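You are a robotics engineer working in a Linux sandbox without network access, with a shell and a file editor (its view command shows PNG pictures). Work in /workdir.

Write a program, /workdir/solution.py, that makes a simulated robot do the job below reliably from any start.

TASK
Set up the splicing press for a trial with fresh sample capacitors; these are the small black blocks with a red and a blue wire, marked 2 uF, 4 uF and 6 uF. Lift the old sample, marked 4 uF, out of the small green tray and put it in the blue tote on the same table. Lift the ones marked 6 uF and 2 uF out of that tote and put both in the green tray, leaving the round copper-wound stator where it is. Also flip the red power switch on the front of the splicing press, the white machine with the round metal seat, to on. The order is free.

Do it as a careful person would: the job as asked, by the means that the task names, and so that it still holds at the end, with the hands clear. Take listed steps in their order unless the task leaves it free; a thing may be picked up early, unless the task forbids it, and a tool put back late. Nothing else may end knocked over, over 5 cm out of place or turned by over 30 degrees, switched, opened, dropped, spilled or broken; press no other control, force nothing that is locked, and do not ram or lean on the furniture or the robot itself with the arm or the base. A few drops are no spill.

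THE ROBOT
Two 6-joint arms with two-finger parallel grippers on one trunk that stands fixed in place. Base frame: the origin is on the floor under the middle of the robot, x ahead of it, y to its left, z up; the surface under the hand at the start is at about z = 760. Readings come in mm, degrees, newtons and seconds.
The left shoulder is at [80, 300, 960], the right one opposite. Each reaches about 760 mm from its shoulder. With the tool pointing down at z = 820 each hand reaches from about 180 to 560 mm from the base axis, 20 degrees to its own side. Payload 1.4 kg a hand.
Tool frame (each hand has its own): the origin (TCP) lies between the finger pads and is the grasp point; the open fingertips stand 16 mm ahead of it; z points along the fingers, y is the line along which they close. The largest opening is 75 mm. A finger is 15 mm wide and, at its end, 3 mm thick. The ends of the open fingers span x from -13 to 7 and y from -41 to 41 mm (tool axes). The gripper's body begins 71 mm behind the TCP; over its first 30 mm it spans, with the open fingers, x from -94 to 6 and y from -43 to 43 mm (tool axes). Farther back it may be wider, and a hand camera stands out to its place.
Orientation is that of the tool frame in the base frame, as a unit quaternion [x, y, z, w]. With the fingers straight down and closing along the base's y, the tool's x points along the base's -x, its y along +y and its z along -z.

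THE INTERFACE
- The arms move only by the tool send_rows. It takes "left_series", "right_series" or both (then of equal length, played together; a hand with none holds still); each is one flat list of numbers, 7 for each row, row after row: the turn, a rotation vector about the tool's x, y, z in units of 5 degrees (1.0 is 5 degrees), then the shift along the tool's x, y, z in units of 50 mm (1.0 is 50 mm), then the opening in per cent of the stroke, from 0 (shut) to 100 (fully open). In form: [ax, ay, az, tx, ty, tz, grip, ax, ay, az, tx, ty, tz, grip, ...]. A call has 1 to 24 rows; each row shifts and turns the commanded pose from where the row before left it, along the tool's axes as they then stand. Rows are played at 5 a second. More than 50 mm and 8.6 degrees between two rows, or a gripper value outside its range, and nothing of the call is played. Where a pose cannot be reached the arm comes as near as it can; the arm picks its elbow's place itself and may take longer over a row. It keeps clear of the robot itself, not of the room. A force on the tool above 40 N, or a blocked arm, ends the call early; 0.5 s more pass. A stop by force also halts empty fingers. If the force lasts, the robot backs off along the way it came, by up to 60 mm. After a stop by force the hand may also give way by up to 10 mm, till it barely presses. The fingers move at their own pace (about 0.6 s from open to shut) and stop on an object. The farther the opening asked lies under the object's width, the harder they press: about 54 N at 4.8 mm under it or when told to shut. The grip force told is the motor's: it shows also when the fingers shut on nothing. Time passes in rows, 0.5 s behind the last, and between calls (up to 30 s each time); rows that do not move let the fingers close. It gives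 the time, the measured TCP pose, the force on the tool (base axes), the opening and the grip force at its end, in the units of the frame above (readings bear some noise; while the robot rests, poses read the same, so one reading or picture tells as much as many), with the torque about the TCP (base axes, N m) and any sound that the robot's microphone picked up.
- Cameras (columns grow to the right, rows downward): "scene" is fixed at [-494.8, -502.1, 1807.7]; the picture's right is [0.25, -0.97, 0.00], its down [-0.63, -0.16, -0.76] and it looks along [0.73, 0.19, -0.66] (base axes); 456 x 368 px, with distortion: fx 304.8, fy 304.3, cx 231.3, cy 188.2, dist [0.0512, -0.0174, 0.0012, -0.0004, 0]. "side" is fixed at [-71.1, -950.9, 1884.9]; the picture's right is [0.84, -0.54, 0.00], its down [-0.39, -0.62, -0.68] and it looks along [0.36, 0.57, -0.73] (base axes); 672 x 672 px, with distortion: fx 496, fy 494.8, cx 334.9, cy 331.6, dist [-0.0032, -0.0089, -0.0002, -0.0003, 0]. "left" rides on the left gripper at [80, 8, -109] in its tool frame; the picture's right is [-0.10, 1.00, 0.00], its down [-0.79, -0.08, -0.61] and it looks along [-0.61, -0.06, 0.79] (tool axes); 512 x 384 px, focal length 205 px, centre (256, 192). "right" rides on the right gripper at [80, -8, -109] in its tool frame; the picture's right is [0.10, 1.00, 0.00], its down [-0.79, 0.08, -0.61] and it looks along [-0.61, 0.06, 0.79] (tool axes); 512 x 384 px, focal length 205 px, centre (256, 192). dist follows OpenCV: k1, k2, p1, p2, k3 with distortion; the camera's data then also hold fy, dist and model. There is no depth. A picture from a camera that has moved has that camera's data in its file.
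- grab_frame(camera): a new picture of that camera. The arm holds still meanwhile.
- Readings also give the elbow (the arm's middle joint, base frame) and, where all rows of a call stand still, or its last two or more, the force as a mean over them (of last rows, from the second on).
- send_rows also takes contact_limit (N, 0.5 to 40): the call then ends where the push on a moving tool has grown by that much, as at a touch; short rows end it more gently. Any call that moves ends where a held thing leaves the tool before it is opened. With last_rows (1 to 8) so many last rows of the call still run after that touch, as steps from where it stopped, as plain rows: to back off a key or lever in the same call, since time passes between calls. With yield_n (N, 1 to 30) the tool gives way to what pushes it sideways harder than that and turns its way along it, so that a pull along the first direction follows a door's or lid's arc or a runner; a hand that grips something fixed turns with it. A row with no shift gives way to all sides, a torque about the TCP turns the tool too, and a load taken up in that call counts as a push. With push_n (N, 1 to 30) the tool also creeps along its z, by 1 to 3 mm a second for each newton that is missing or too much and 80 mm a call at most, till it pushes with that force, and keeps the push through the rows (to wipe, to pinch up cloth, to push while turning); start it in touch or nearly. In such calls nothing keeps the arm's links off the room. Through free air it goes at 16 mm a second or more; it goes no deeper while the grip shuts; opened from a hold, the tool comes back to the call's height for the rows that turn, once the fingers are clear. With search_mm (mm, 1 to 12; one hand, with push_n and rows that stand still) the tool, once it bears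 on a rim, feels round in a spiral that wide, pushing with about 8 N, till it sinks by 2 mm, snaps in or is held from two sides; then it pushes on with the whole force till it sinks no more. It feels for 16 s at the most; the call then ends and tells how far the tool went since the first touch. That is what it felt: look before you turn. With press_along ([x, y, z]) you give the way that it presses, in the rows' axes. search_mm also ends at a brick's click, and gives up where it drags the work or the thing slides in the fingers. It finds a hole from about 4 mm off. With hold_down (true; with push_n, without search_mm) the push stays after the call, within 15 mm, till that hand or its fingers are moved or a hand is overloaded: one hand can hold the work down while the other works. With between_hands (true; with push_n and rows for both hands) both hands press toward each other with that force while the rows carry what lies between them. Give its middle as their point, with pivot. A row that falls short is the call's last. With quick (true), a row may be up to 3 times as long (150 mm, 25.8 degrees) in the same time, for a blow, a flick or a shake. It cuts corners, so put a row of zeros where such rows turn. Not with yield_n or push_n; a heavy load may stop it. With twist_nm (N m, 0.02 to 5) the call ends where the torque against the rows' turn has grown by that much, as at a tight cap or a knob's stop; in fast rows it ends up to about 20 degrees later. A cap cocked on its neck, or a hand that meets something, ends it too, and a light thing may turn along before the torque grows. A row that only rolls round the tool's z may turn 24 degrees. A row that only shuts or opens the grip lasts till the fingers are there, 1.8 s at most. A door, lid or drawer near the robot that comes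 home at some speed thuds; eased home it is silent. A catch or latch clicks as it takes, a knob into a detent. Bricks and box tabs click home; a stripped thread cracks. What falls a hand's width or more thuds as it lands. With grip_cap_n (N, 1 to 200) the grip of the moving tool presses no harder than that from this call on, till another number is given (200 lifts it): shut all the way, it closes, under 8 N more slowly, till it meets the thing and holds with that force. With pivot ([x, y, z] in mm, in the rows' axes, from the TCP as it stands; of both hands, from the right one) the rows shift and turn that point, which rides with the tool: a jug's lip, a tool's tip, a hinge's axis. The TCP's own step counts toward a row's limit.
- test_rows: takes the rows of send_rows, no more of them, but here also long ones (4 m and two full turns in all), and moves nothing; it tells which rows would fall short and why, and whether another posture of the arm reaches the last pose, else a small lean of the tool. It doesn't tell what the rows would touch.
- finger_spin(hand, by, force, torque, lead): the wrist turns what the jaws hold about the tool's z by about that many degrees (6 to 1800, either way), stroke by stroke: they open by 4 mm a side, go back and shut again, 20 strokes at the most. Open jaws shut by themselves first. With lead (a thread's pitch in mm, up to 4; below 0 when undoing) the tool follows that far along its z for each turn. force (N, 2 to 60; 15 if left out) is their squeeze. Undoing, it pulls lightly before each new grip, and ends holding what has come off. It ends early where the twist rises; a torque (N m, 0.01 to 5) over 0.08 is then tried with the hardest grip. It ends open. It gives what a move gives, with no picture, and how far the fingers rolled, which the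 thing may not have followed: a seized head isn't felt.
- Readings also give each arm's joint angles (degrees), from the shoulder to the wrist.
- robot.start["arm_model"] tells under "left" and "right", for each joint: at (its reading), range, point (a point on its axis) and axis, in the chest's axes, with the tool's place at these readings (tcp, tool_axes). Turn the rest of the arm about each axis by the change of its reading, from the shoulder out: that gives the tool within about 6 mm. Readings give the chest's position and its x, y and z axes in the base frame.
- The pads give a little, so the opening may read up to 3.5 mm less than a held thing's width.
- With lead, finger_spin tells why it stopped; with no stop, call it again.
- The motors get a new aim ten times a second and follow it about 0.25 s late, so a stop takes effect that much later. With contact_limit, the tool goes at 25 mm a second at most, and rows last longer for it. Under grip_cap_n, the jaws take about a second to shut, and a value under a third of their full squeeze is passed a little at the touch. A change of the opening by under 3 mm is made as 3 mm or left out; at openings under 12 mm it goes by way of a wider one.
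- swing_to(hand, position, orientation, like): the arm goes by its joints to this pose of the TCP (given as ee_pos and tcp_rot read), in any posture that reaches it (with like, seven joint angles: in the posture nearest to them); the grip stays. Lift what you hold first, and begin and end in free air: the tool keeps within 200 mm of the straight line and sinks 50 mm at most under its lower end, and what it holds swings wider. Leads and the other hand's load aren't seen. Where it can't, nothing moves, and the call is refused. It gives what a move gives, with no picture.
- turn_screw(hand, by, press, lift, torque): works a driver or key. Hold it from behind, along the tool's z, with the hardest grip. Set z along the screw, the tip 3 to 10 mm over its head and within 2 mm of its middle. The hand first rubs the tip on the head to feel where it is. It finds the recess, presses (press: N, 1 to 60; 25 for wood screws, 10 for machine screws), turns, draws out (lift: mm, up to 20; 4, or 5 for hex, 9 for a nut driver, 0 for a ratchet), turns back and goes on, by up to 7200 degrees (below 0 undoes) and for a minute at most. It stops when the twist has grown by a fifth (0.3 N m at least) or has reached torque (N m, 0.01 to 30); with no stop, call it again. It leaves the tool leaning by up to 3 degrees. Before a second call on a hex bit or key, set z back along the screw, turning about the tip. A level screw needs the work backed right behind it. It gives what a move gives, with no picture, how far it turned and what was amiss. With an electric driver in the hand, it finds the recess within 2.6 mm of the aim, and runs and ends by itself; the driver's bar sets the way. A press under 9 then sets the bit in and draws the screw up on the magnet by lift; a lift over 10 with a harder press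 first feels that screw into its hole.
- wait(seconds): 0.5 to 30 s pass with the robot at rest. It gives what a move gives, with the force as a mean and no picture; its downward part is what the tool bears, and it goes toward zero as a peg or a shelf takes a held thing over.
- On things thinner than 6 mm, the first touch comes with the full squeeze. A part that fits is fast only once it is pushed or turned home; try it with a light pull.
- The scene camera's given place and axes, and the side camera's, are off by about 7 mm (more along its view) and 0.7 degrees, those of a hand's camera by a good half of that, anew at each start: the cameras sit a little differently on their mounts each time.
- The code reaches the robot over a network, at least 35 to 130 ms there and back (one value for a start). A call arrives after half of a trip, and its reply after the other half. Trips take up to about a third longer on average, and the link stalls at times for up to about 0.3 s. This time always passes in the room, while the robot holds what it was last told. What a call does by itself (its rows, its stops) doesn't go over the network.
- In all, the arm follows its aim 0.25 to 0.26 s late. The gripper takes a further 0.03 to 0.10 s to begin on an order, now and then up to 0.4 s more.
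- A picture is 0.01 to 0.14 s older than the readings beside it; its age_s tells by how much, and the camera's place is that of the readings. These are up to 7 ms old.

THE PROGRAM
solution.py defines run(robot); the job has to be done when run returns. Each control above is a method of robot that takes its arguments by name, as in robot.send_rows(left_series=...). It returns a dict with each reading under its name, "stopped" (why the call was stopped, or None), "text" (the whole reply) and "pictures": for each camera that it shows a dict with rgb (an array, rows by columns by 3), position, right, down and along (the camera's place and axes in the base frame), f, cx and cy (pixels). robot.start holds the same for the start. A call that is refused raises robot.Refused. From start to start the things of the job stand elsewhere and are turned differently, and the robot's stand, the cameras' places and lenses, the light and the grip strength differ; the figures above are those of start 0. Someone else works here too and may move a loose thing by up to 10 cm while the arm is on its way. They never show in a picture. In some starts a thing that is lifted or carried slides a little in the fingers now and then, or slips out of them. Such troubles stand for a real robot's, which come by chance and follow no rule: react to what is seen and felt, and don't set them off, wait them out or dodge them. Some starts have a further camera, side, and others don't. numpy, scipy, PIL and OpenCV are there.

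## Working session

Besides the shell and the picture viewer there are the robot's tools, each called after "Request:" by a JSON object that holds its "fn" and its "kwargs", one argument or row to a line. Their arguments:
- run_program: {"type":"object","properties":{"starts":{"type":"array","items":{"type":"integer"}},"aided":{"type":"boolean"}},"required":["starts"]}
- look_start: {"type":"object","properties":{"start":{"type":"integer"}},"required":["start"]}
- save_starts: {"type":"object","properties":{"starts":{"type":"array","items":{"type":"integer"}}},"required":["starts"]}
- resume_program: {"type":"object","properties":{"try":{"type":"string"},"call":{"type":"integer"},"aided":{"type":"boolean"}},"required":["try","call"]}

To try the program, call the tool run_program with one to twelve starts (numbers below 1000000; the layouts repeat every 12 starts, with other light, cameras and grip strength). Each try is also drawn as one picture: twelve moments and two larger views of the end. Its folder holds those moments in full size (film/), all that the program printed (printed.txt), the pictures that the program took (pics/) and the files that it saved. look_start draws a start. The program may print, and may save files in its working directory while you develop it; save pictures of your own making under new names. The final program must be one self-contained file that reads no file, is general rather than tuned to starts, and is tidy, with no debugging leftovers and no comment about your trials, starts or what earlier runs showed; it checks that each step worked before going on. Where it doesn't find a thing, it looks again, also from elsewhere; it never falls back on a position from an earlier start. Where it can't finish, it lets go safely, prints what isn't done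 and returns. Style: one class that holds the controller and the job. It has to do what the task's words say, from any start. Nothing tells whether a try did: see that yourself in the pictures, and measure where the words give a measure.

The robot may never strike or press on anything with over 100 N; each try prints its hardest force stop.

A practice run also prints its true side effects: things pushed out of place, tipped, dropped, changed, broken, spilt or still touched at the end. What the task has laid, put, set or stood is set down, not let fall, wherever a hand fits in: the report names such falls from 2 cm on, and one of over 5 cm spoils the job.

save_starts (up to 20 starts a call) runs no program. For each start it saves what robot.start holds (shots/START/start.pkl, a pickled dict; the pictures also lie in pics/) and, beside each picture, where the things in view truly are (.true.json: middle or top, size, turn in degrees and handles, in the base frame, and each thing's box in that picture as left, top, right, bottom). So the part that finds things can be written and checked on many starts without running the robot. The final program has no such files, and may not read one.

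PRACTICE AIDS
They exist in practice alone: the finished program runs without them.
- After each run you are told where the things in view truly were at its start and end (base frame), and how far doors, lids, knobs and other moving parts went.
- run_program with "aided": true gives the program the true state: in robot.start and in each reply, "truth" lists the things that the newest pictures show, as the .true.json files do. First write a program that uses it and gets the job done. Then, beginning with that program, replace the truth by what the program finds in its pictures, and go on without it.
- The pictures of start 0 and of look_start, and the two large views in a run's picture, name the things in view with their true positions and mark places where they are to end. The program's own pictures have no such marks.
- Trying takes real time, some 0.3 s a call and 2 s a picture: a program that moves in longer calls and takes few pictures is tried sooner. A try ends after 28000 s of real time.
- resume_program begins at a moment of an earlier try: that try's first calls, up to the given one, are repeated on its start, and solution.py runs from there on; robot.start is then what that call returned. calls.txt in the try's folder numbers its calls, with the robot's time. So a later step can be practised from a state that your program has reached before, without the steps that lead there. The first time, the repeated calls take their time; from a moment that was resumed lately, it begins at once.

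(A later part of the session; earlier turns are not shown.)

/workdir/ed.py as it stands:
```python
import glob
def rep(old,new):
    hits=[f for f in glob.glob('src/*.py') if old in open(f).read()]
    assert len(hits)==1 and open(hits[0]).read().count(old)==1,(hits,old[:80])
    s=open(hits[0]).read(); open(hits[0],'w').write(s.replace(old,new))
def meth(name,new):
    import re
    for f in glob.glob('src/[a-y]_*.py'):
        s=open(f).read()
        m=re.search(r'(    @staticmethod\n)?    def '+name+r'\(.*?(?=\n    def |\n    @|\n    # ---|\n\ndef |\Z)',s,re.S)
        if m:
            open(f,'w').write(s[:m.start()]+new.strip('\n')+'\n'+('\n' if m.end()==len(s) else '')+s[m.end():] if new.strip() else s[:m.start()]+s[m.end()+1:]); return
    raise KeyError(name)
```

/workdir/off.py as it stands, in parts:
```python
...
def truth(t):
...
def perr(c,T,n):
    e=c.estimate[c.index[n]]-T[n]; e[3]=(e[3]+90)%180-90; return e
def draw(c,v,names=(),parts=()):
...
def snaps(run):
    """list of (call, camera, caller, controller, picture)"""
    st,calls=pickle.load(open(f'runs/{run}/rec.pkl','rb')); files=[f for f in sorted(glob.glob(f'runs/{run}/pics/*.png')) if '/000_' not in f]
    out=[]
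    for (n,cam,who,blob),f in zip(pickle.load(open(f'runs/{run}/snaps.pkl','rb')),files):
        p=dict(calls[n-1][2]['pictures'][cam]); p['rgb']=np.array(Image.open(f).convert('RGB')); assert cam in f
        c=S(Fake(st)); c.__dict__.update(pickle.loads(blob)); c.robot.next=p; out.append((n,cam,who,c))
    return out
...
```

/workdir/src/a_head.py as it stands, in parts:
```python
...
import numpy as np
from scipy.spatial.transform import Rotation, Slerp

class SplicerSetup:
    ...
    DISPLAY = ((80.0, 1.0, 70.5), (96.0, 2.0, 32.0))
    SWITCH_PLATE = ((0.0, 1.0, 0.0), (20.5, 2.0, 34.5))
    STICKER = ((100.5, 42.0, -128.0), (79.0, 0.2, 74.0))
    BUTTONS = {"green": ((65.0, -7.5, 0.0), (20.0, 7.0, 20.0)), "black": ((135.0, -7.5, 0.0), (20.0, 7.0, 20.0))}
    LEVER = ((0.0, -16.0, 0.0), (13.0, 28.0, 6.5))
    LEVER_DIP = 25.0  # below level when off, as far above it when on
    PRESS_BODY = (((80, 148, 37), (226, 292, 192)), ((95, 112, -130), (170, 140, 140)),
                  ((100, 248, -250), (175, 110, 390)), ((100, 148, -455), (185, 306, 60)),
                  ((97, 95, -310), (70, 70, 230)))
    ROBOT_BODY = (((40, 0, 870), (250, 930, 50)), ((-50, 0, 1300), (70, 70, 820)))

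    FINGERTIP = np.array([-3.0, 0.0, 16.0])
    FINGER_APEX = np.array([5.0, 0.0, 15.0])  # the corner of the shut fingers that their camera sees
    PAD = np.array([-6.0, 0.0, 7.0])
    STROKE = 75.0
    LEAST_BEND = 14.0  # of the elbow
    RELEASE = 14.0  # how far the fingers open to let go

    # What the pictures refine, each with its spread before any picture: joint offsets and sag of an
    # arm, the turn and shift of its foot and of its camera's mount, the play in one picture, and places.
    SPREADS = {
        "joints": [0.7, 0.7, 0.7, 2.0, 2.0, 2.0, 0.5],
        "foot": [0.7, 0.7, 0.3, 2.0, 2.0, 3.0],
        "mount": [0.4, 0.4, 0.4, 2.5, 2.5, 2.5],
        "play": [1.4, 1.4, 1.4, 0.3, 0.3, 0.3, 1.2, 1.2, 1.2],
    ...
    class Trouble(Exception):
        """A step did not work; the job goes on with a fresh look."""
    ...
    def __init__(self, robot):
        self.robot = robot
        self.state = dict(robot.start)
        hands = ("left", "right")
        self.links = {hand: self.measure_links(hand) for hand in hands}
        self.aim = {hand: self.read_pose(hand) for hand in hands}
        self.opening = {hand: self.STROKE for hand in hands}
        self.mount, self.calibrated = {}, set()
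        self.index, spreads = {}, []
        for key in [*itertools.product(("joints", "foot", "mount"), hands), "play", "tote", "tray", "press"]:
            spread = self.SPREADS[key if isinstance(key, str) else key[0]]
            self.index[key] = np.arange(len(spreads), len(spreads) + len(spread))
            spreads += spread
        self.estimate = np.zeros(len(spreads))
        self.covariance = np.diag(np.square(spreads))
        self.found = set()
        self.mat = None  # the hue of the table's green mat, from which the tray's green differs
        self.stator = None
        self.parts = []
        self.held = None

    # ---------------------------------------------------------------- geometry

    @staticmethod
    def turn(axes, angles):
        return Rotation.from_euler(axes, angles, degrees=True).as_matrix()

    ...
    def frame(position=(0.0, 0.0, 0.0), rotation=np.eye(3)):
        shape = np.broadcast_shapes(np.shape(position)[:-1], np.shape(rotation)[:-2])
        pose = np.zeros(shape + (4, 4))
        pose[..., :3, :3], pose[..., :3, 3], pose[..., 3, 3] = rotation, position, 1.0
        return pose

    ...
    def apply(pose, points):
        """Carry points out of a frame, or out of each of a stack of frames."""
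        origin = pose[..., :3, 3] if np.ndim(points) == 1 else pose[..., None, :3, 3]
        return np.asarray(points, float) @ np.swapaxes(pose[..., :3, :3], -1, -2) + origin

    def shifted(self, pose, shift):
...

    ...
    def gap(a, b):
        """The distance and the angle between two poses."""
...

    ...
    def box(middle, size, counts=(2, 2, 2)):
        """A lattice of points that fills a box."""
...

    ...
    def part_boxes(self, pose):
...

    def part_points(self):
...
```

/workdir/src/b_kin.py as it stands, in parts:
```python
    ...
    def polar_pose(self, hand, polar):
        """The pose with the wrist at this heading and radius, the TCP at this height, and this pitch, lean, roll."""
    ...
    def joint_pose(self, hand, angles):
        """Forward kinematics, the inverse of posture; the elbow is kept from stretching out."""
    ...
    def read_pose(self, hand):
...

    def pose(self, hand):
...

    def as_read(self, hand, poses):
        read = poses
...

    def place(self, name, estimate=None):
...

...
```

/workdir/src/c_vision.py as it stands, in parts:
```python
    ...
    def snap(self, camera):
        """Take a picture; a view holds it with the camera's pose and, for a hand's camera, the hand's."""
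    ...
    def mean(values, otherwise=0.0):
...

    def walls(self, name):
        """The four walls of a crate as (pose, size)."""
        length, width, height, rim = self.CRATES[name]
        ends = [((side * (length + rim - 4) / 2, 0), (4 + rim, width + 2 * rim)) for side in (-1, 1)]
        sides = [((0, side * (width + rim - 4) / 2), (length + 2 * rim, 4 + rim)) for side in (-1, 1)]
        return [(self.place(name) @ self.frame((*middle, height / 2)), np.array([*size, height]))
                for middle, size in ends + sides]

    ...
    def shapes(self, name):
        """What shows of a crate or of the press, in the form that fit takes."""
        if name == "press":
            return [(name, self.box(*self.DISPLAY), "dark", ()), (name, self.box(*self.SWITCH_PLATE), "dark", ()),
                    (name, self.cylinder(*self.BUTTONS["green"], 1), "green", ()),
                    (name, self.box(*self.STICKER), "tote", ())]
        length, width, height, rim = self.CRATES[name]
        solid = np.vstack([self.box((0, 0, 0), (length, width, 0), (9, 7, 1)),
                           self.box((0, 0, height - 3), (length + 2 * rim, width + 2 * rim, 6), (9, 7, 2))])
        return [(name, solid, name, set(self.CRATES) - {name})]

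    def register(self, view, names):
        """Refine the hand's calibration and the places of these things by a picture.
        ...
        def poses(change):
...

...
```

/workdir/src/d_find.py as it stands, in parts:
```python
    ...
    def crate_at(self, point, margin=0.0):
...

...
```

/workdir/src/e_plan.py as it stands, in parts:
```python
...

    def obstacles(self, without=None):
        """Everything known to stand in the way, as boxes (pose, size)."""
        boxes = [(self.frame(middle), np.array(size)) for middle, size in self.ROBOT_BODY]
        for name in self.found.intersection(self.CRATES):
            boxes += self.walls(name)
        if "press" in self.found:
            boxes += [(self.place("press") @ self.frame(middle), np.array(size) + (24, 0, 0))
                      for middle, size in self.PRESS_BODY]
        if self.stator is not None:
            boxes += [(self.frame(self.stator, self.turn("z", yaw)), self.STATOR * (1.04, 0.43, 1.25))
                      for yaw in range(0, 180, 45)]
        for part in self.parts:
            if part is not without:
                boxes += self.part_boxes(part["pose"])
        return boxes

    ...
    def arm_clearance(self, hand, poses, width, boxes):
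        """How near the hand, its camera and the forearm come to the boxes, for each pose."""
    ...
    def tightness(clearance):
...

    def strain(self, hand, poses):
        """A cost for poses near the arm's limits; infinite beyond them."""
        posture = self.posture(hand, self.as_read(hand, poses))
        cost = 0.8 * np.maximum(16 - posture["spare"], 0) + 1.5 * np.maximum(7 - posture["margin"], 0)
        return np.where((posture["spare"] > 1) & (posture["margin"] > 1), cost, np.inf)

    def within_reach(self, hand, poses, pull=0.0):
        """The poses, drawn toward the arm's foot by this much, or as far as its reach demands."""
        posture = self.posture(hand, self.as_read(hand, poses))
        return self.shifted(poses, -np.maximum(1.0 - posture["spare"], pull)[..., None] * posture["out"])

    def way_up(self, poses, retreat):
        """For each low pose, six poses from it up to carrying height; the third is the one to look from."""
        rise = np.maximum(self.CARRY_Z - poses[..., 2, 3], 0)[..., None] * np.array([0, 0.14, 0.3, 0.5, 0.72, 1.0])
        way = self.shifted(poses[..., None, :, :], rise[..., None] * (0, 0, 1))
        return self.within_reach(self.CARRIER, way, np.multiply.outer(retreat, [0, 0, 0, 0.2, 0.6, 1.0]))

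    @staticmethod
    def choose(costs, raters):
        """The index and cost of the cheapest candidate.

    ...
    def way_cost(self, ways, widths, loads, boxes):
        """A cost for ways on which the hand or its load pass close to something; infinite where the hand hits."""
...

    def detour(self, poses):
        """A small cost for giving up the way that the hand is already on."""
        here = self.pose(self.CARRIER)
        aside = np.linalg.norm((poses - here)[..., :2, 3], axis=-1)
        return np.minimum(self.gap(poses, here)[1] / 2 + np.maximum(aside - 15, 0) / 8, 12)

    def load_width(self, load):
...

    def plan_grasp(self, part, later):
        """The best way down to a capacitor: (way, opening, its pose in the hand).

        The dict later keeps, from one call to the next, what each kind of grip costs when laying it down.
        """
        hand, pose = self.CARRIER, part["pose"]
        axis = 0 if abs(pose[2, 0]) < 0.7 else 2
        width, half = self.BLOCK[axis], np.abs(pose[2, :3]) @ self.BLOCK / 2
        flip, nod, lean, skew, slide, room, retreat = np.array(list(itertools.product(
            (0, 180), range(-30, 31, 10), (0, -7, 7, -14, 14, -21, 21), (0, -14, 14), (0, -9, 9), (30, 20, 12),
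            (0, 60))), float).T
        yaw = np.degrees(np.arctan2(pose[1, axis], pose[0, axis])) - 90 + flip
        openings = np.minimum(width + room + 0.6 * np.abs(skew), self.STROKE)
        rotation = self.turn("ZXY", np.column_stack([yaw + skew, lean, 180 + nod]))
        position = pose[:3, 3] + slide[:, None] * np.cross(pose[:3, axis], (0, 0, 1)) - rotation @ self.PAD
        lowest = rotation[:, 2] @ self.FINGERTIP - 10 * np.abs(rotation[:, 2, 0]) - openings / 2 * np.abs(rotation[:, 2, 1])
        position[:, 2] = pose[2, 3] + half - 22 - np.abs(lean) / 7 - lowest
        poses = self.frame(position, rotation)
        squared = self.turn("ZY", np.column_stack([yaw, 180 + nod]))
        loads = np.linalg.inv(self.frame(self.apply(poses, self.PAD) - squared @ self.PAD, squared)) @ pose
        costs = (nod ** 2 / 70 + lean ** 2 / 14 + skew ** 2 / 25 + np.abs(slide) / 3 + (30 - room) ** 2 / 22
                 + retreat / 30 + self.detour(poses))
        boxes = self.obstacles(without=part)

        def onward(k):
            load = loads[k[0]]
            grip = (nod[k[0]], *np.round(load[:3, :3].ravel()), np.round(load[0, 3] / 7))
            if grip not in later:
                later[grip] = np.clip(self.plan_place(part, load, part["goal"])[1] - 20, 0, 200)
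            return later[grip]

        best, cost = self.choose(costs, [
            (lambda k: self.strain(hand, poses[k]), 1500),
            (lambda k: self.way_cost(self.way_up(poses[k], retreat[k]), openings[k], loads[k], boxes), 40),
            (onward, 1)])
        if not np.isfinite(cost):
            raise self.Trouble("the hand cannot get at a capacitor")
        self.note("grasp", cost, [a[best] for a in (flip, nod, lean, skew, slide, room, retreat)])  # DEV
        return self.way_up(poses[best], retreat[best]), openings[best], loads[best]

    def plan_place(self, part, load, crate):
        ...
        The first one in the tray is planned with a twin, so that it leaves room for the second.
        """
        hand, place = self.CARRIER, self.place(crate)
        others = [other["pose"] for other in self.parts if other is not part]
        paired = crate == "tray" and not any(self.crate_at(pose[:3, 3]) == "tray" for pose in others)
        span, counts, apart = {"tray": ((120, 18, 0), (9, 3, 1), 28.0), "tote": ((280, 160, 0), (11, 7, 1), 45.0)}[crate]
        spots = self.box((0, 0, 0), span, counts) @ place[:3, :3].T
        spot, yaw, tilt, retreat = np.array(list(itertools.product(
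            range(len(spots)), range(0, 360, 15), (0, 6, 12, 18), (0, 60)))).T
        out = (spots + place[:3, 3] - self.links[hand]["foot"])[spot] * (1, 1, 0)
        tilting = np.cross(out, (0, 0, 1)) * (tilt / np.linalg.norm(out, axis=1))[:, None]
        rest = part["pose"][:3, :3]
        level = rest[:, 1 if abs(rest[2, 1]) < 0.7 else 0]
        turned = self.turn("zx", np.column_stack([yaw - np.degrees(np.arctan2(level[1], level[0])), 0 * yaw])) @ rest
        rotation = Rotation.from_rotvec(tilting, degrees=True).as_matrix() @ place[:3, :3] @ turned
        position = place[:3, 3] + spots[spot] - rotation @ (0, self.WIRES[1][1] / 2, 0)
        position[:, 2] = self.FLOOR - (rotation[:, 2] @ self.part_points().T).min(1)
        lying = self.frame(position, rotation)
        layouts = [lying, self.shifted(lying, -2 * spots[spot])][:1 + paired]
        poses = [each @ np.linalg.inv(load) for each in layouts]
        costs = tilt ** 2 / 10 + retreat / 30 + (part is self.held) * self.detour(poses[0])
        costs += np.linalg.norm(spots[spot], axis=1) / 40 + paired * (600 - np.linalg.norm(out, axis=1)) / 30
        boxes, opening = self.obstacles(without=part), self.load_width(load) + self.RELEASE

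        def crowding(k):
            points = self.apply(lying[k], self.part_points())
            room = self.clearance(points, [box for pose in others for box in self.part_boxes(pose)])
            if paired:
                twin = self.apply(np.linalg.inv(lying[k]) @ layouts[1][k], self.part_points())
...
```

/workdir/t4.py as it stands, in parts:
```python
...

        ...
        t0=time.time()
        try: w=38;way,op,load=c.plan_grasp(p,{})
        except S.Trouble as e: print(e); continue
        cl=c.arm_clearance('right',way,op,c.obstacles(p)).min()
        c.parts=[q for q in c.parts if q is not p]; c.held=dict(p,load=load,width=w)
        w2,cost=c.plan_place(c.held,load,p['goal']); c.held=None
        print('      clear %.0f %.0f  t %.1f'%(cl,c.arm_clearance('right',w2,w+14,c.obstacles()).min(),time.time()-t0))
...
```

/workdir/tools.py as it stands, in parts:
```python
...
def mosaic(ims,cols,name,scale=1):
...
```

```bash
cd /workdir && cat > src/f_move.py <<'E'
    # ---------------------------------------------------------------- moving

    def send(self, hand, aims):
        """Command these read poses, one a row."""
        for first in range(0, len(aims), 24):
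            batch = np.array([self.aim[hand], *aims[first:first + 24]])
            steps = np.linalg.inv(batch[:-1]) @ batch[1:]
            rows = np.column_stack([Rotation.from_matrix(steps[:, :3, :3]).as_rotvec(degrees=True) / 5,
                                    steps[:, :3, 3] / 50, np.full(len(steps), 100 * self.opening[hand] / self.STROKE)])
            reply = self.robot.send_rows(**{hand + "_series": rows.ravel().tolist()})
            self.state.update(reply)
            self.aim[hand] = batch[-1]
            if reply["stopped"]:
                self.aim[hand] = self.read_pose(hand)
                raise self.Trouble(reply["stopped"])
            if np.abs(rows[:, :6]).max() > 1e-6 and any("out of reach" in key for key in reply):
                self.anchor(hand)
                raise self.Trouble(f"the {hand} arm fell short")

    def anchor(self, hand):
        """Make the commanded pose a known one again: the measured one."""
        self.aim[hand] = self.read_pose(hand)
        self.state.update(self.robot.swing_to(hand=hand, position=list(self.state[hand + "_ee_pos"]),
                                              orientation=list(self.state[hand + "_tcp_rot"]),
                                              like=list(self.state[hand + "_joint angles"])))

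    def follow(self, hand, poses, step):
        """Move through these poses, by at most this many mm a row."""
        knots = self.posture(hand, np.array([self.aim[hand], *self.as_read(hand, np.asarray(poses))]))["angles"]
        angles = np.vstack([knots[:1], *np.linspace(knots[:-1], knots[1:], 9, axis=1)[:, 1:]])
        path = self.joint_pose(hand, angles)
        distance, angle = self.gap(path[:-1], path[1:])
        clock = np.r_[0, np.cumsum(np.maximum(distance / step, angle / 7) + 1e-4)]
        times = np.linspace(0, clock[-1], int(np.ceil(clock[-1])) + 1)[1:]
        self.send(hand, self.joint_pose(hand, np.column_stack([np.interp(times, clock, joint) for joint in angles.T])))

    def settle(self, hand, goal, tolerance=2.5, effort=1.0):
        """Lead each soft joint on until the hand is at the goal; returns how far it still is from there."""
        goal = self.as_read(hand, goal)
        for _ in range(3):
            self.note("  settle", (goal - self.read_pose(hand))[:3, 3], self.gap(goal, self.read_pose(hand))[1], self.state[hand + "_force"])  # DEV
            if self.gap(goal, self.read_pose(hand))[0] < tolerance:
                break
            wanted, reached, aimed = self.posture(hand, np.array([goal, self.read_pose(hand), self.aim[hand]]))["angles"]
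            lead = np.clip(aimed - wanted + 0.85 * (wanted - reached), -effort * self.LEAD, effort * self.LEAD)
            self.send(hand, self.joint_pose(hand, np.linspace(aimed, wanted + lead, 3)[1:]))
        else: self.note("  settle", (goal - self.read_pose(hand))[:3, 3], self.gap(goal, self.read_pose(hand))[1], self.state[hand + "_force"])  # DEV
        return self.gap(goal, self.read_pose(hand))[0]

    def travel(self, hand, goal):
        """Swing to a pose through free air, drawing the arm in or lifting it on the way where need be."""
        start, end = self.posture(hand, np.array([self.pose(hand), goal]))["polar"]
        share = np.linspace(0, 1, 21)[1:, None]
        boxes, width = self.obstacles(), self.state[hand + "_width"]
        paths, costs = [], []
        for pull, lift, haste in itertools.product((0, 50, 100, 160), (0, 30), (1.0, 0.5, 2.0)):
            polar = start + share ** np.array([1, 1, 1, 1, 1, haste]) * (end - start)
            polar[:, 1:3] += np.sin(np.pi * share) * (-pull, lift)
            paths.append(self.within_reach(hand, self.polar_pose(hand, polar)))
            costs.append(pull / 10 + lift / 10 + 2 * (haste != 1) + max(210 - polar[:, 1].min(), 0))

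        def nearness(k):
            clearance = self.arm_clearance(hand, paths[k[0]], width, boxes)
            return self.tightness(clearance - 8).max() + self.tightness(clearance - 8).mean()

        self.follow(hand, paths[self.choose(costs, [(nearness, 1)])[0]], 28)
        if self.gap(self.read_pose(hand), self.aim[hand])[0] > 35:
            self.relax(hand)
            raise self.Trouble(f"the {hand} hand is held up")

    def relax(self, hand):
        """Stop pressing: bring the commanded pose back to where the hand is."""
        self.follow(hand, [self.pose(hand)], 15)

    def set_opening(self, hand, opening):
        if abs(opening - self.opening[hand]) > 2:
            self.opening[hand] = min(opening, self.STROKE)
            self.send(hand, [self.aim[hand]])

    def lower(self, height):
        """Sink the carrying hand straight to this height, or until it bears on something; returns what is left."""
        hand = self.CARRIER
        while True:
            left = self.pose(hand)[2, 3] - height
            lead = self.read_pose(hand)[2, 3] - self.aim[hand][2, 3]
            self.note("  lower", left, lead, self.state[hand + "_force"])  # DEV
            if left < 1.5 or lead > 14:
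                return left
            self.send(hand, [self.shifted(self.aim[hand], (0, 0, -min(left + 1, 7)))])

    def rise(self):
        """Bring the carrying hand up to carrying height."""
        hand, here = self.CARRIER, self.pose(self.CARRIER)
        if here[2, 3] < self.CARRY_Z - 20:
            ways = self.way_up(np.array([here] * len(self.RETREATS)), self.RETREATS)
            cost = self.tightness(self.arm_clearance(hand, ways, self.state[hand + "_width"], self.obstacles())).sum(1)
            self.follow(hand, ways[np.argmin(cost + np.linalg.norm(self.RETREATS, axis=1) / 30)][1:], 15)

E
cat > e1.py <<'E'
from ed import *
rep('''    LEAST_BEND = 14.0  # of the elbow
''','''    LEAST_BEND = 18.0  # of the elbow
    LEAD = np.array([1.2, 2.0, 3.0, 2.5, 1.5, 1.5])  # how far each joint may be commanded beyond its goal
    RETREATS = np.array([(0, 0), (60, 0), (0, -40), (0, 40), (45, -40)], float)  # in a rise: inward and to the left
''')
rep("import Rotation, Slerp","import Rotation")
rep('''((97, 95, -310), (70, 70, 230)))
''','''((97, 95, -310), (70, 70, 230)))
    FEED_TAPE = (((178, 105, -310), (60, 36, 26)), ((200, 136, -280), (34, 32, 38)), ((200, 166, -228), (40, 36, 74)),
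                 ((200, 215, -135), (40, 66, 116)))
''')
meth('obstacles','''
    def obstacles(self, without=None):
        """Everything known to stand in the way, as boxes (pose, size)."""
        boxes = [(self.frame(middle), np.array(size)) for middle, size in self.ROBOT_BODY]
        for name in self.found:
            boxes += [(pose, size + (12 * (name == "press"), 0, 0)) for pose, size in self.walls(name)]
        if self.stator is not None:
            boxes += [(self.frame(self.stator, self.turn("z", yaw)), self.STATOR * (1.04, 0.43, 1.25))
                      for yaw in range(0, 180, 45)]
        for part in self.parts:
            if part is not without:
                boxes += self.part_boxes(part["pose"])
        return boxes
''')
rep('''        """The four walls of a crate as (pose, size)."""
''','''        """The walls of a crate, or the parts of the press, as boxes (pose, size)."""
        if name == "press":
            return [(self.place(name) @ self.frame(middle), np.array(size, float))
                    for middle, size in self.PRESS_BODY + self.FEED_TAPE]
''')
meth('strain','''
    def strain(self, hand, poses):
        """A cost for poses near the arm's limits; infinite beyond them."""
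        posture = self.posture(hand, self.as_read(hand, poses))
        cost = 0.7 * np.maximum(22 - posture["spare"], 0) + 1.5 * np.maximum(8 - posture["margin"], 0)
        return np.where((posture["spare"] > self.SPARE) & (posture["margin"] > 2), cost, np.inf)
''')
meth('within_reach','''
    def within_reach(self, hand, poses, pull=np.zeros(2)):
        """The poses, drawn inward and to the left by this much, and inward as far as the arm's reach demands."""
        posture = self.posture(hand, self.as_read(hand, poses))
        inward = np.maximum(self.SPARE - posture["spare"], pull[..., 0])[..., None]
        return self.shifted(poses, pull[..., 1:] * posture["axes"][..., 1, :] - inward * posture["out"])
''')
meth('way_up','''
    def way_up(self, poses, retreat):
        """For each low pose, poses from it up to carrying height; the third is the one to look from."""
        shares = np.array([0, 0.14, 0.3, 0.43, 0.56, 0.7, 0.85, 1.0])
        rise = np.maximum(self.CARRY_Z - poses[..., 2, 3], 0)[..., None] * shares
        way = self.shifted(poses[..., None, :, :], rise[..., None] * (0, 0, 1))
        bend = (np.maximum(shares - shares[2], 0) / (1 - shares[2]))[:, None] ** 1.3
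        return self.within_reach(self.CARRIER, way, retreat[..., None, :] * bend)
''')
rep('''    LEAST_BEND''','''    SPARE = 5.0  # reach that is never used
    LEAST_BEND''')
rep('''(0, -9, 9), (30, 20, 12),
            (0, 60))), float).T
''','''(0, -9, 9), (30, 20, 12),
            range(len(self.RETREATS))))).T
        retreat = self.RETREATS[retreat]
''')
rep('''+ retreat / 30 + self.detour(poses))''','''+ np.linalg.norm(retreat, axis=1) / 20 + self.detour(poses))''')
rep('''(flip, nod, lean, skew, slide, room, retreat)])''','''(flip, nod, lean, skew, slide, room, *retreat.T)])''')
rep('''(0, 6, 12, 18), (0, 60)))).T
''','''(0, 6, 12, 18), range(len(self.RETREATS))))).T
        retreat = self.RETREATS[retreat]
''')
rep('''+ retreat / 30 + (part''','''+ np.linalg.norm(retreat, axis=1) / 20 + (part''')
E
python e1.py; for s in "0 1 2" "4 5 6" "19 8 9" "10 11 12"; do python t4.py $s > /tmp/o_${s// /_}.txt 2>&1 & done; wait; cat /tmp/o_*.txt | sed 's/  */ /g; s/\(\.[0-9]\)[0-9]*/\1/g'; rm /tmp/o_*; nproc
```

```text
0
 grasp 44.2 [180. -10. 0. 14. 9. 30. 0. 0.] place 16.2 [-28. -53.3] 270 0 [0. 0.] clear 16 21 t 14.4
 grasp 33.7 [ 0. -30. 7. 0. -9. 30. 0. 0.] place 53.3 [-30. 0.] 300 0 [0. 0.] clear 16 12 t 150.0
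 grasp 22.0 [ 0. -20. 0. 0. -9. 30. 0. 0.] place 23.1 [45. -9.] 300 0 [0. 0.] clear 15 12 t 10.2
1
 grasp 51.9 [180. 0. 7. 0. 0. 30. 0. -40.] place 13.3 [-28. 26.7] 90 0 [0. 0.] clear 8 31 t 3.9
 grasp 41.4 [ 0. -20. 0. 0. -9. 30. 0. 0.] place 93.3 [45. 0.] 45 12 [0. 0.] clear 19 8 t 104.9
 grasp 39.5 [ 0. -20. 0. 0. 0. 30. 0. 0.] place 52.1 [-30. 9.] 30 12 [0. 0.] clear 15 9 t 11.7
2
 grasp 32.8 [ 0. -10. 0. 0. 0. 30. 0. 0.] place 12.7 [-28. -0.] 270 0 [0. 0.] clear 13 33 t 1.2
 grasp 17.7 [ 0. -20. 0. 0. 0. 30. 0. 0.] place 42.7 [-30. 0.] 90 0 [0. 0.] clear 17 9 t 5.5
 grasp 21.2 [ 0. -20. -7. 0. 0. 30. 0. 0.] place 20.2 [45. 0.] 90 0 [0. 0.] clear 19 11 t 1.1
10
Traceback (most recent call last):
 File "/workdir/t4.py", line 6, in <module>
 for n in('tote','tray','press'): c.restart(n,T[n]); c.found.add(n)
 ~^^^
KeyError: 'press'
19
 grasp 64.8 [ 0. -30. 0. 0. -9. 30. 45. -40.] place 14.9 [-28. 26.7] 285 0 [0. 0.] clear 7 31 t 5.7
 grasp 46.2 [ 0. -30. 7. 0. -9. 30. 0. 0.] place 79.6 [-30. 9.] 75 18 [ 0. -40.] clear 15 12 t 169.9
 grasp 28.3 [ 0. -30. -7. 0. 0. 30. 0. 0.] place 31.7 [45. 9.] 60 6 [0. 0.] clear 32 11 t 29.4
8
 grasp 51.2 [180. -10. 0. 14. 0. 30. 45. -40.] place 13.5 [-28. 53.3] 90 0 [0. 0.] clear 12 32 t 5.7
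 grasp 46.8 [180. 0. -7. 0. 9. 30. 0. 0.] place 40.3 [-30. 0.] 270 6 [0. 0.] clear 5 9 t 25.5
 grasp 27.9 [180. 10. -7. 0. 9. 30. 0. 0.] place 39.9 [30. -0.] 255 12 [0. 0.] clear 18 11 t 15.9
9
 grasp 35.7 [ 0. -20. 0. 0. -9. 30. 0. -40.] place 19.4 [-28. -26.7] 90 0 [0. 0.] clear 20 22 t 5.4
 grasp 22.1 [ 0. -20. 0. 0. -9. 30. 0. 0.] place 31.9 [-30. 0.] 90 6 [ 45. -40.] clear 15 15 t 16.1
 grasp 19.7 [ 0. -20. 0. 0. 0. 30. 0. 0.] place 27.9 [45. 9.] 90 0 [ 45. -40.] clear 15 10 t 10.8
4
 grasp 31.6 [ 0. -10. 0. 0. -9. 30. 0. 0.] place 12.7 [-28. -0.] 270 0 [0. 0.] clear 18 29 t 3.0
 grasp 19.6 [ 0. -20. 0. 0. 0. 30. 0. 0.] place 37.0 [30. -0.] 90 6 [0. 0.] clear 16 12 t 35.5
 grasp 21.2 [ 0. -20. -7. 0. 0. 30. 0. 0.] place 19.0 [-45. 9.] 90 6 [0. 0.] clear 18 16 t 4.0
5
 grasp 34.9 [ 0. -20. 0. 0. 0. 30. 0. -40.] place 14.6 [-28. 26.7] 270 0 [0. 0.] clear 21 20 t 6.6
 grasp 17.8 [ 0. -20. 0. 0. 0. 30. 0. 0.] place 40.1 [-45. -0.] 90 0 [ 45. -40.] clear 17 10 t 48.5
 grasp 18.8 [ 0. -20. 0. 0. 0. 30. 0. 0.] place 17.4 [30. 9.] 90 0 [ 0. -40.] clear 15 15 t 6.5
6
 grasp 33.9 [ 0. -10. 0. 0. -9. 30. 0. 0.] place 15.3 [-28. 0.] 90 0 [0. 0.] clear 18 21 t 7.3
 grasp 19.2 [ 0. -20. 0. 0. 0. 30. 0. 0.] place 43.0 [-30. 0.] 90 12 [0. 0.] clear 17 12 t 35.3
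 grasp 19.1 [ 0. -20. 0. 0. 0. 30. 0. 0.] place 23.3 [45. 0.] 90 0 [0. 0.] clear 15 10 t 4.6
2
```

```bash
cd /workdir && cat > e1.py <<'E'
from ed import *
meth('clearance','''
    @staticmethod
    def clearance(points, boxes):
        """The distance of each point from the nearest box, up to 80 mm; negative inside one."""
        flat = np.ascontiguousarray(points.reshape(-1, 3).T, np.float32)
        low, high = flat.min(1), flat.max(1)
        nearest = np.full(flat.shape[1], 80.0, np.float32)
        for pose, size in boxes:
            if np.any(np.abs(2 * pose[:3, 3] - low - high) > np.abs(pose[:3, :3]) @ size + high - low + 160):
                continue
            pose, size = pose.astype(np.float32), np.float32(size)[:, None]
            beyond = np.abs(pose[:3, :3].T @ (flat - pose[:3, 3:])) - size / 2
            outside = np.sqrt(np.square(np.maximum(beyond, 0)).sum(0))
            nearest = np.minimum(nearest, outside + np.minimum(beyond.max(0), 0))
        return nearest.reshape(points.shape[:-1])
''')
meth('way_up','''
    def ways_up(self, pose):
        """Ways from a low pose up to carrying height, each of eight poses; the third is the one to look from."""
        shares = np.array([0, 0.14, 0.3, 0.43, 0.56, 0.7, 0.85, 1.0])[:, None]
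        way = self.shifted(pose, shares * (0, 0, max(self.CARRY_Z - pose[2, 3], 0)))
        bend = (np.maximum(shares - shares[2], 0) / (1 - shares[2])) ** 1.3
        return self.within_reach(self.CARRIER, way, self.RETREATS[:, None] * bend)
''')
rep('''    def detour(self''','''    def low_cost(self, poses, widths, loads, boxes):
        """The cost of the straight first stretch of the way up from each pose."""
        return self.way_cost(self.shifted(poses[:, None], [(0, 0, 0), (0, 0, 40)]), widths, loads, boxes)

    def best_way(self, pose, width, load, boxes):
        """The best way up from a pose, and what it costs beyond its first stretch."""
        ways = self.ways_up(pose)
        costs = self.way_cost(ways[:, 3:], width, load, boxes) + np.linalg.norm(self.RETREATS, axis=1) / 20
        return ways[np.argmin(costs)], max(costs.min() - self.low_cost(pose[None], width, load, boxes)[0], 0)

    def detour(self''')
meth('detour','''
    def detour(self, poses, resolve):
        """A cost for giving up the way that the hand is already on, and for poses that have failed before."""
        here = self.pose(self.CARRIER)
        aside = np.linalg.norm((poses - here)[..., :2, 3], axis=-1)
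        cost = resolve * np.minimum(self.gap(poses, here)[1] / 3 + np.maximum(aside - 15, 0) / 8, 8)
        for failed in self.failed:
            distance, angle = self.gap(poses, failed)
            cost += 60 * np.exp(-np.square(distance / 25) - np.square(angle / 14))
        return cost
''')
meth('plan_grasp','''
    def plan_grasp(self, part, later, resolve):
        """The best way down to a capacitor: (way, opening, its pose in the hand).

        The dict later keeps, from one call to the next, what each kind of grip costs when laying it down.
        """
        hand, pose = self.CARRIER, part["pose"]
        axis = 0 if abs(pose[2, 0]) < 0.7 else 2
        width, half = self.BLOCK[axis], np.abs(pose[2, :3]) @ self.BLOCK / 2
        flip, nod, lean, skew, slide, room = np.array(list(itertools.product(
            (0, 180), range(-30, 31, 10), range(-21, 22, 7), (0, -14, 14), (0, -9, 9), (30, 20, 12))), float).T
        yaw = np.degrees(np.arctan2(pose[1, axis], pose[0, axis])) - 90 + flip
        openings = np.minimum(width + room + 0.6 * np.abs(skew), self.STROKE)
        rotation = self.turn("ZXY", np.column_stack([yaw + skew, lean, 180 + nod]))
        position = pose[:3, 3] + slide[:, None] * np.cross(pose[:3, axis], (0, 0, 1)) - rotation @ self.PAD
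        lowest = rotation[:, 2] @ self.FINGERTIP - 10 * np.abs(rotation[:, 2, 0]) - openings / 2 * np.abs(rotation[:, 2, 1])
        position[:, 2] = pose[2, 3] + half - 22 - np.abs(lean) / 7 - lowest
        poses = self.frame(position, rotation)
        squared = self.turn("ZY", np.column_stack([yaw, 180 + nod]))
        loads = np.linalg.inv(self.frame(self.apply(poses, self.PAD) - squared @ self.PAD, squared)) @ pose
        costs = (nod ** 2 / 70 + lean ** 2 / 14 + skew ** 2 / 25 + np.abs(slide) / 3 + (30 - room) ** 2 / 22
                 + self.detour(poses, resolve))
        boxes = self.obstacles(without=part)

        def onward(k):
            load = loads[k[0]]
            grip = (nod[k[0]], *np.round(load[:3, :3].ravel()), np.round(load[0, 3] / 7))
            if grip not in later:
                later[grip] = np.clip(self.plan_place(part, load, part["goal"], 0)[1] - 20, 0, 120)
            return later[grip]

        def way(k):
            return self.best_way(poses[k], openings[k], loads[k], boxes)

        best, cost = self.choose(costs + self.strain(hand, poses), [
            (lambda k: self.low_cost(poses[k], openings[k], loads[k], boxes), 60), (lambda k: way(k[0])[1], 1), (onward, 1)])
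        if not np.isfinite(cost):
            raise self.Trouble("the hand cannot get at a capacitor")
        self.note("grasp", cost, [a[best] for a in (flip, nod, lean, skew, slide, room)], (way(best)[0][-1] - poses[best])[:2, 3])  # DEV
        return way(best)[0], openings[best], loads[best]
''')
meth('plan_place','''
    def plan_place(self, part, load, crate, resolve):
        """The best way down for laying a capacitor, with this pose in the hand, in a crate; and its cost.

        The first one in the tray is planned with a twin, so that it leaves room for the second.
        """
        hand, place = self.CARRIER, self.place(crate)
        others = [other["pose"] for other in self.parts if other is not part]
        paired = crate == "tray" and not any(self.crate_at(pose[:3, 3]) == "tray" for pose in others)
        span, counts, apart = {"tray": ((120, 18, 0), (9, 3, 1), 28.0), "tote": ((280, 160, 0), (11, 7, 1), 45.0)}[crate]
        spots = self.box((0, 0, 0), span, counts) @ place[:3, :3].T
        spot, yaw, tilt = np.array(list(itertools.product(range(len(spots)), range(0, 360, 15), (0, 6, 12, 18)))).T
        out = (spots + place[:3, 3] - self.links[hand]["foot"])[spot] * (1, 1, 0)
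        tilting = np.cross(out, (0, 0, 1)) * (tilt / np.linalg.norm(out, axis=1))[:, None]
        rest = part["pose"][:3, :3]
        level = rest[:, 1 if abs(rest[2, 1]) < 0.7 else 0]
        turned = self.turn("zx", np.column_stack([yaw - np.degrees(np.arctan2(level[1], level[0])), 0 * yaw])) @ rest
        rotation = Rotation.from_rotvec(tilting, degrees=True).as_matrix() @ place[:3, :3] @ turned
        position = place[:3, 3] + spots[spot] - rotation @ (0, self.WIRES[1][1] / 2, 0)
        position[:, 2] = self.FLOOR - (rotation[:, 2] @ self.part_points().T).min(1)
        lying = self.frame(position, rotation)
        layouts = [lying, self.shifted(lying, -2 * spots[spot])][:1 + paired]
        poses = [each @ np.linalg.inv(load) for each in layouts]
        costs = tilt ** 2 / 10 + self.detour(poses[0], resolve) + np.linalg.norm(spots[spot], axis=1) / 40
        costs += paired * (600 - np.linalg.norm(out, axis=1)) / 30
        boxes, opening = self.obstacles(without=part), self.load_width(load) + self.RELEASE

        def crowding(k):
            points = self.apply(lying[k], self.part_points())
            room = self.clearance(points, [box for pose in others for box in self.part_boxes(pose)])
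            if paired:
                twin = self.apply(np.linalg.inv(lying[k]) @ layouts[1][k], self.part_points())
                room = self.clearance(twin, self.part_boxes(np.eye(4)))
            walls = self.clearance(points, boxes).min(-1)
            return np.where((walls > 3) & (room.min(-1) > 6), np.maximum(apart - room.min(-1), 0) ** 2 / 10, np.inf)

        best, cost = self.choose(costs, [
            (crowding, 700), (lambda k: sum(self.strain(hand, each[k]) for each in poses), 700),
            (lambda k: sum(self.low_cost(each[k], opening, load, boxes) for each in poses), 60),
            (lambda k: sum(self.best_way(each[k[0]], opening, load, boxes)[1] for each in poses), 1)])
        if not np.isfinite(cost):
            return None, cost
        way = self.best_way(poses[0][best], opening, load, boxes)[0]
        if part is self.held: self.note("place", cost, spots[spot[best]] @ place[:3, :2], yaw[best], tilt[best], (way[-1] - way[0])[:2, 3])  # DEV
        return way, cost / len(poses)
''')
meth('rise','''
    def rise(self):
        """Bring the carrying hand up to carrying height."""
        hand, here = self.CARRIER, self.pose(self.CARRIER)
        if here[2, 3] < self.CARRY_Z - 20:
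            ways = self.ways_up(here)
            cost = self.tightness(self.arm_clearance(hand, ways, self.state[hand + "_width"], self.obstacles())).sum(1)
            self.follow(hand, ways[np.argmin(cost + np.linalg.norm(self.RETREATS, axis=1) / 20)][1:], 15)
''')
E
python e1.py; sed -i "s/c.plan_grasp(p,{})/c.plan_grasp(p,{},0)/; s/load,p\['goal'\])/load,p['goal'],0)/" t4.py; for s in "0 1 2 19 8" "4 5 6 9 11"; do python t4.py $s > /tmp/o_${s// /_}.txt 2>&1 & done; wait; cat /tmp/o_*.txt | sed 's/  */ /g; s/\(\.[0-9]\)[0-9]*/\1/g'; rm /tmp/o_*
```

```text
0
Traceback (most recent call last):
 File "/workdir/t4.py", line 12, in <module>
 try: w=38;way,op,load=c.plan_grasp(p,{},0)
 ~~~~~~~~~~~~^^^^^^^^
 File "<string>", line 936, in plan_grasp
 File "<string>", line 908, in detour
AttributeError: 'SplicerSetup' object has no attribute 'failed'
4
Traceback (most recent call last):
 File "/workdir/t4.py", line 12, in <module>
 try: w=38;way,op,load=c.plan_grasp(p,{},0)
 ~~~~~~~~~~~~^^^^^^^^
 File "<string>", line 936, in plan_grasp
 File "<string>", line 908, in detour
AttributeError: 'SplicerSetup' object has no attribute 'failed'
```

```bash
cd /workdir && cat > e1.py <<'E'
from ed import *
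rep('''        self.held = None

    # ---''','''        self.held = None
        self.failed = []  # low poses of the hand at which something went wrong

    # ---''')
E
python e1.py; cat > p4.sh <<'E'
export OMP_NUM_THREADS=1 OPENBLAS_NUM_THREADS=1
for s in "0 1 2 19 8" "4 5 6 9 11"; do python t4.py $s > "/tmp/o_$s.txt" 2>&1 & done; wait; cat /tmp/o_*.txt | sed 's/  */ /g; s/\(\.[0-9]\)[0-9]*/\1/g'; rm /tmp/o_*
E
sh p4.sh
```

```text
0
 grasp 32.2 [180. -10. 0. 14. 9. 30.] [0. 0.] place 4.2 [-28. -53.3] 270 0 [0. 0.] clear 16 21 t 0.3
 grasp 21.7 [ 0. -30. 7. 0. -9. 30.] [0. 0.] place 41.3 [-30. 0.] 300 0 [0. 0.] clear 16 12 t 0.9
 grasp 10.0 [ 0. -20. 0. 0. -9. 30.] [0. 0.] place 11.1 [45. -9.] 300 0 [0. 0.] clear 15 12 t 0.2
1
 grasp 31.7 [180. 0. 7. 0. 9. 30.] [-55.8 -22.5] place 1.3 [-28. 26.7] 90 0 [0. 0.] clear 9 28 t 0.2
 grasp 29.4 [ 0. -20. 0. 0. -9. 30.] [0. 0.] place 81.3 [45. 0.] 45 12 [0. 0.] clear 19 8 t 1.3
 grasp 27.5 [ 0. -20. 0. 0. 0. 30.] [0. 0.] place 40.1 [-30. 9.] 30 12 [-0.1 0. ] clear 15 9 t 1.4
2
 grasp 20.8 [ 0. -10. 0. 0. 0. 30.] [-14.9 3.8] place 0.6 [-28. -0.] 270 0 [0. 0.] clear 13 33 t 0.2
 grasp 5.7 [ 0. -20. 0. 0. 0. 30.] [0. 0.] place 30.7 [-30. 0.] 90 0 [-23.1 7.1] clear 17 9 t 0.3
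 grasp 9.2 [ 0. -20. -7. 0. 0. 30.] [-12.8 12.5] place 7.5 [45. -9.] 285 0 [-58.6 12.8] clear 19 13 t 0.1
19
 grasp 44.3 [ 0. -30. 0. 0. -9. 30.] [-49.5 -34.3] place 2.9 [-28. 26.7] 285 0 [0. 0.] clear 7 31 t 0.2
 grasp 33.2 [ 0. -30. 7. 0. -9. 30.] [0. 0.] place 65.6 [-30. 9.] 75 18 [-49.9 -33.7] clear 15 12 t 1.6
 grasp 16.3 [ 0. -30. -7. 0. 0. 30.] [0. 0.] place 19.7 [45. 9.] 60 6 [-60. 0.4] clear 32 11 t 0.5
8
 grasp 36.1 [180. -10. 0. 14. 0. 30.] [-50.8 -32.4] place 1.5 [-28. 53.3] 90 0 [0. 0.] clear 12 32 t 0.2
 grasp 34.8 [180. 0. -7. 0. 9. 30.] [0. 0.] place 28.3 [-30. 0.] 270 6 [-9.5 1.8] clear 5 9 t 0.3
 grasp 13.5 [180. 10. -7. 0. -9. 30.] [-51.4 30.9] place 22.6 [45. 0.] 255 6 [-46.4 -38.4] clear 16 8 t 0.3
4
 grasp 19.6 [ 0. -10. 0. 0. -9. 30.] [-5. 1.3] place 0.6 [-28. -0.] 270 0 [0. 0.] clear 18 29 t 0.2
 grasp 7.6 [ 0. -20. 0. 0. 0. 30.] [0. 0.] place 25.0 [30. -0.] 90 6 [0. 0.] clear 16 12 t 0.2
 grasp 9.2 [ 0. -20. -7. 0. 0. 30.] [-11. 14.8] place 7.0 [-45. 9.] 90 6 [0. 0.] clear 18 16 t 0.1
5
 grasp 20.9 [ 0. -20. 0. 0. 0. 30.] [-11.7 -38.3] place 2.6 [-28. 26.7] 270 0 [0. 0.] clear 21 20 t 0.2
 grasp 5.8 [ 0. -20. 0. 0. 0. 30.] [0. 0.] place 26.7 [-30. 0.] 90 6 [-54.6 -25.3] clear 17 11 t 0.3
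 grasp 6.8 [ 0. -20. 0. 0. 0. 30.] [0. 0.] place 11.3 [45. 0.] 90 0 [-52.3 -29.8] clear 15 10 t 0.1
6
 grasp 21.9 [ 0. -10. 0. 0. -9. 30.] [0. 0.] place 3.3 [-28. 0.] 90 0 [0. 0.] clear 18 21 t 0.2
 grasp 7.2 [ 0. -20. 0. 0. 0. 30.] [0. 0.] place 31.0 [-30. 0.] 90 12 [0. 0.] clear 17 12 t 0.2
 grasp 7.1 [ 0. -20. 0. 0. 0. 30.] [0. 0.] place 11.3 [45. 0.] 90 0 [0. 0.] clear 15 10 t 0.1
9
 grasp 21.3 [ 0. -20. 0. 0. 0. 30.] [-49. -35.] place 4.5 [-28. 0.] 90 0 [0. 0.] clear 14 22 t 0.2
 grasp 9.4 [ 0. -20. 0. 0. -9. 30.] [0. 0.] place 21.4 [-30. 0.] 90 6 [-49.7 -34. ] clear 16 15 t 0.4
 grasp 7.7 [ 0. -20. 0. 0. 0. 30.] [0. 0.] place 12.9 [45. 9.] 90 0 [-46.2 -38.6] clear 15 10 t 0.2
11
 grasp 23.4 [ 0. -20. -7. 0. 0. 30.] [-3.6 0.8] place 4.3 [-28. -0.] 270 6 [-8.5 8.5] clear 15 22 t 0.2
 grasp 6.9 [ 0. -20. 0. 0. 0. 30.] [0. 0.] place 27.6 [30. -0.] 90 12 [0. 0.] clear 16 14 t 0.2
 grasp 39.8 [ 0. -20. -21. 0. 0. 30.] [-16.5 14.8] place 15.8 [-45. -0.] 90 12 [-14.2 3.6] clear 18 17 t 0.1
```

```bash
cd /workdir && cat > e1.py <<'E'
from ed import *
rep('''return [(name, solid, name, set(self.CRATES) - {name})]''','''return [(name, solid, name, {"press", *self.CRATES} - {name})]''')
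E
python e1.py; echo 'export OMP_NUM_THREADS=1 OPENBLAS_NUM_THREADS=1' > env.sh; sed -i '1i import os; os.environ["OPENBLAS_NUM_THREADS"]="1"; os.environ["OMP_NUM_THREADS"]="1"' tools.py; cat > t13.py <<'E'
from off import *
ims=[]
for run in ('006_start0','007_start1','007_start2','007_start8','007_start11','007_start12','007_start19'):
    s=int(run.split('start')[1]); T=truth(load(s)[1]); sn=snaps(run)
    lv=[c.snap(cam) for n,cam,who,c in sn if cam=='left']
    c=[c for n,cam,who,c in sn if who=='look'][0]
    def err():
        F=lambda a: c.frame(a[:3],c.turn('z',a[3]))
        pt=(210,140,-280)
        e=(c.apply(c.place('press'),pt)-c.place('tray')[:3,3])-(c.apply(F(T['press']),pt)-T['tray'][:3])
        return np.r_[e@c.place('press')[:3,:3],c.estimate[c.index['press']][3]-T['press'][3]]
    print(run,err(),'tray',perr(c,T,'tray'))
    for v in lv[:3]:
        v=dict(v,mat=c.mat); m=c.register(v,['press','tray','tote']); print('    ',m,{k:t.tolist() for k,t in v['tally'].items()},err())
        if s in(1,2,19): ims.append(draw(c,v,['press','tray','tote']))
mosaic(ims,3,'v/a.png')
E
python t13.py
```

```text
Traceback (most recent call last):
  File "/workdir/t13.py", line 4, in <module>
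    s=int(run.split('start')[1]); T=truth(load(s)[1]); sn=snaps(run)
                                                          ~~~~~^^^^^
  File "/workdir/off.py", line 40, in snaps
    st,calls=pickle.load(open(f'runs/{run}/rec.pkl','rb')); files=[f for f in sorted(glob.glob(f'runs/{run}/pics/*.png')) if '/000_' not in f]
                         ~~~~^^^^^^^^^^^^^^^^^^^^^^^^^^^^
FileNotFoundError: [Errno 2] No such file or directory: 'runs/006_start0/rec.pkl'
```

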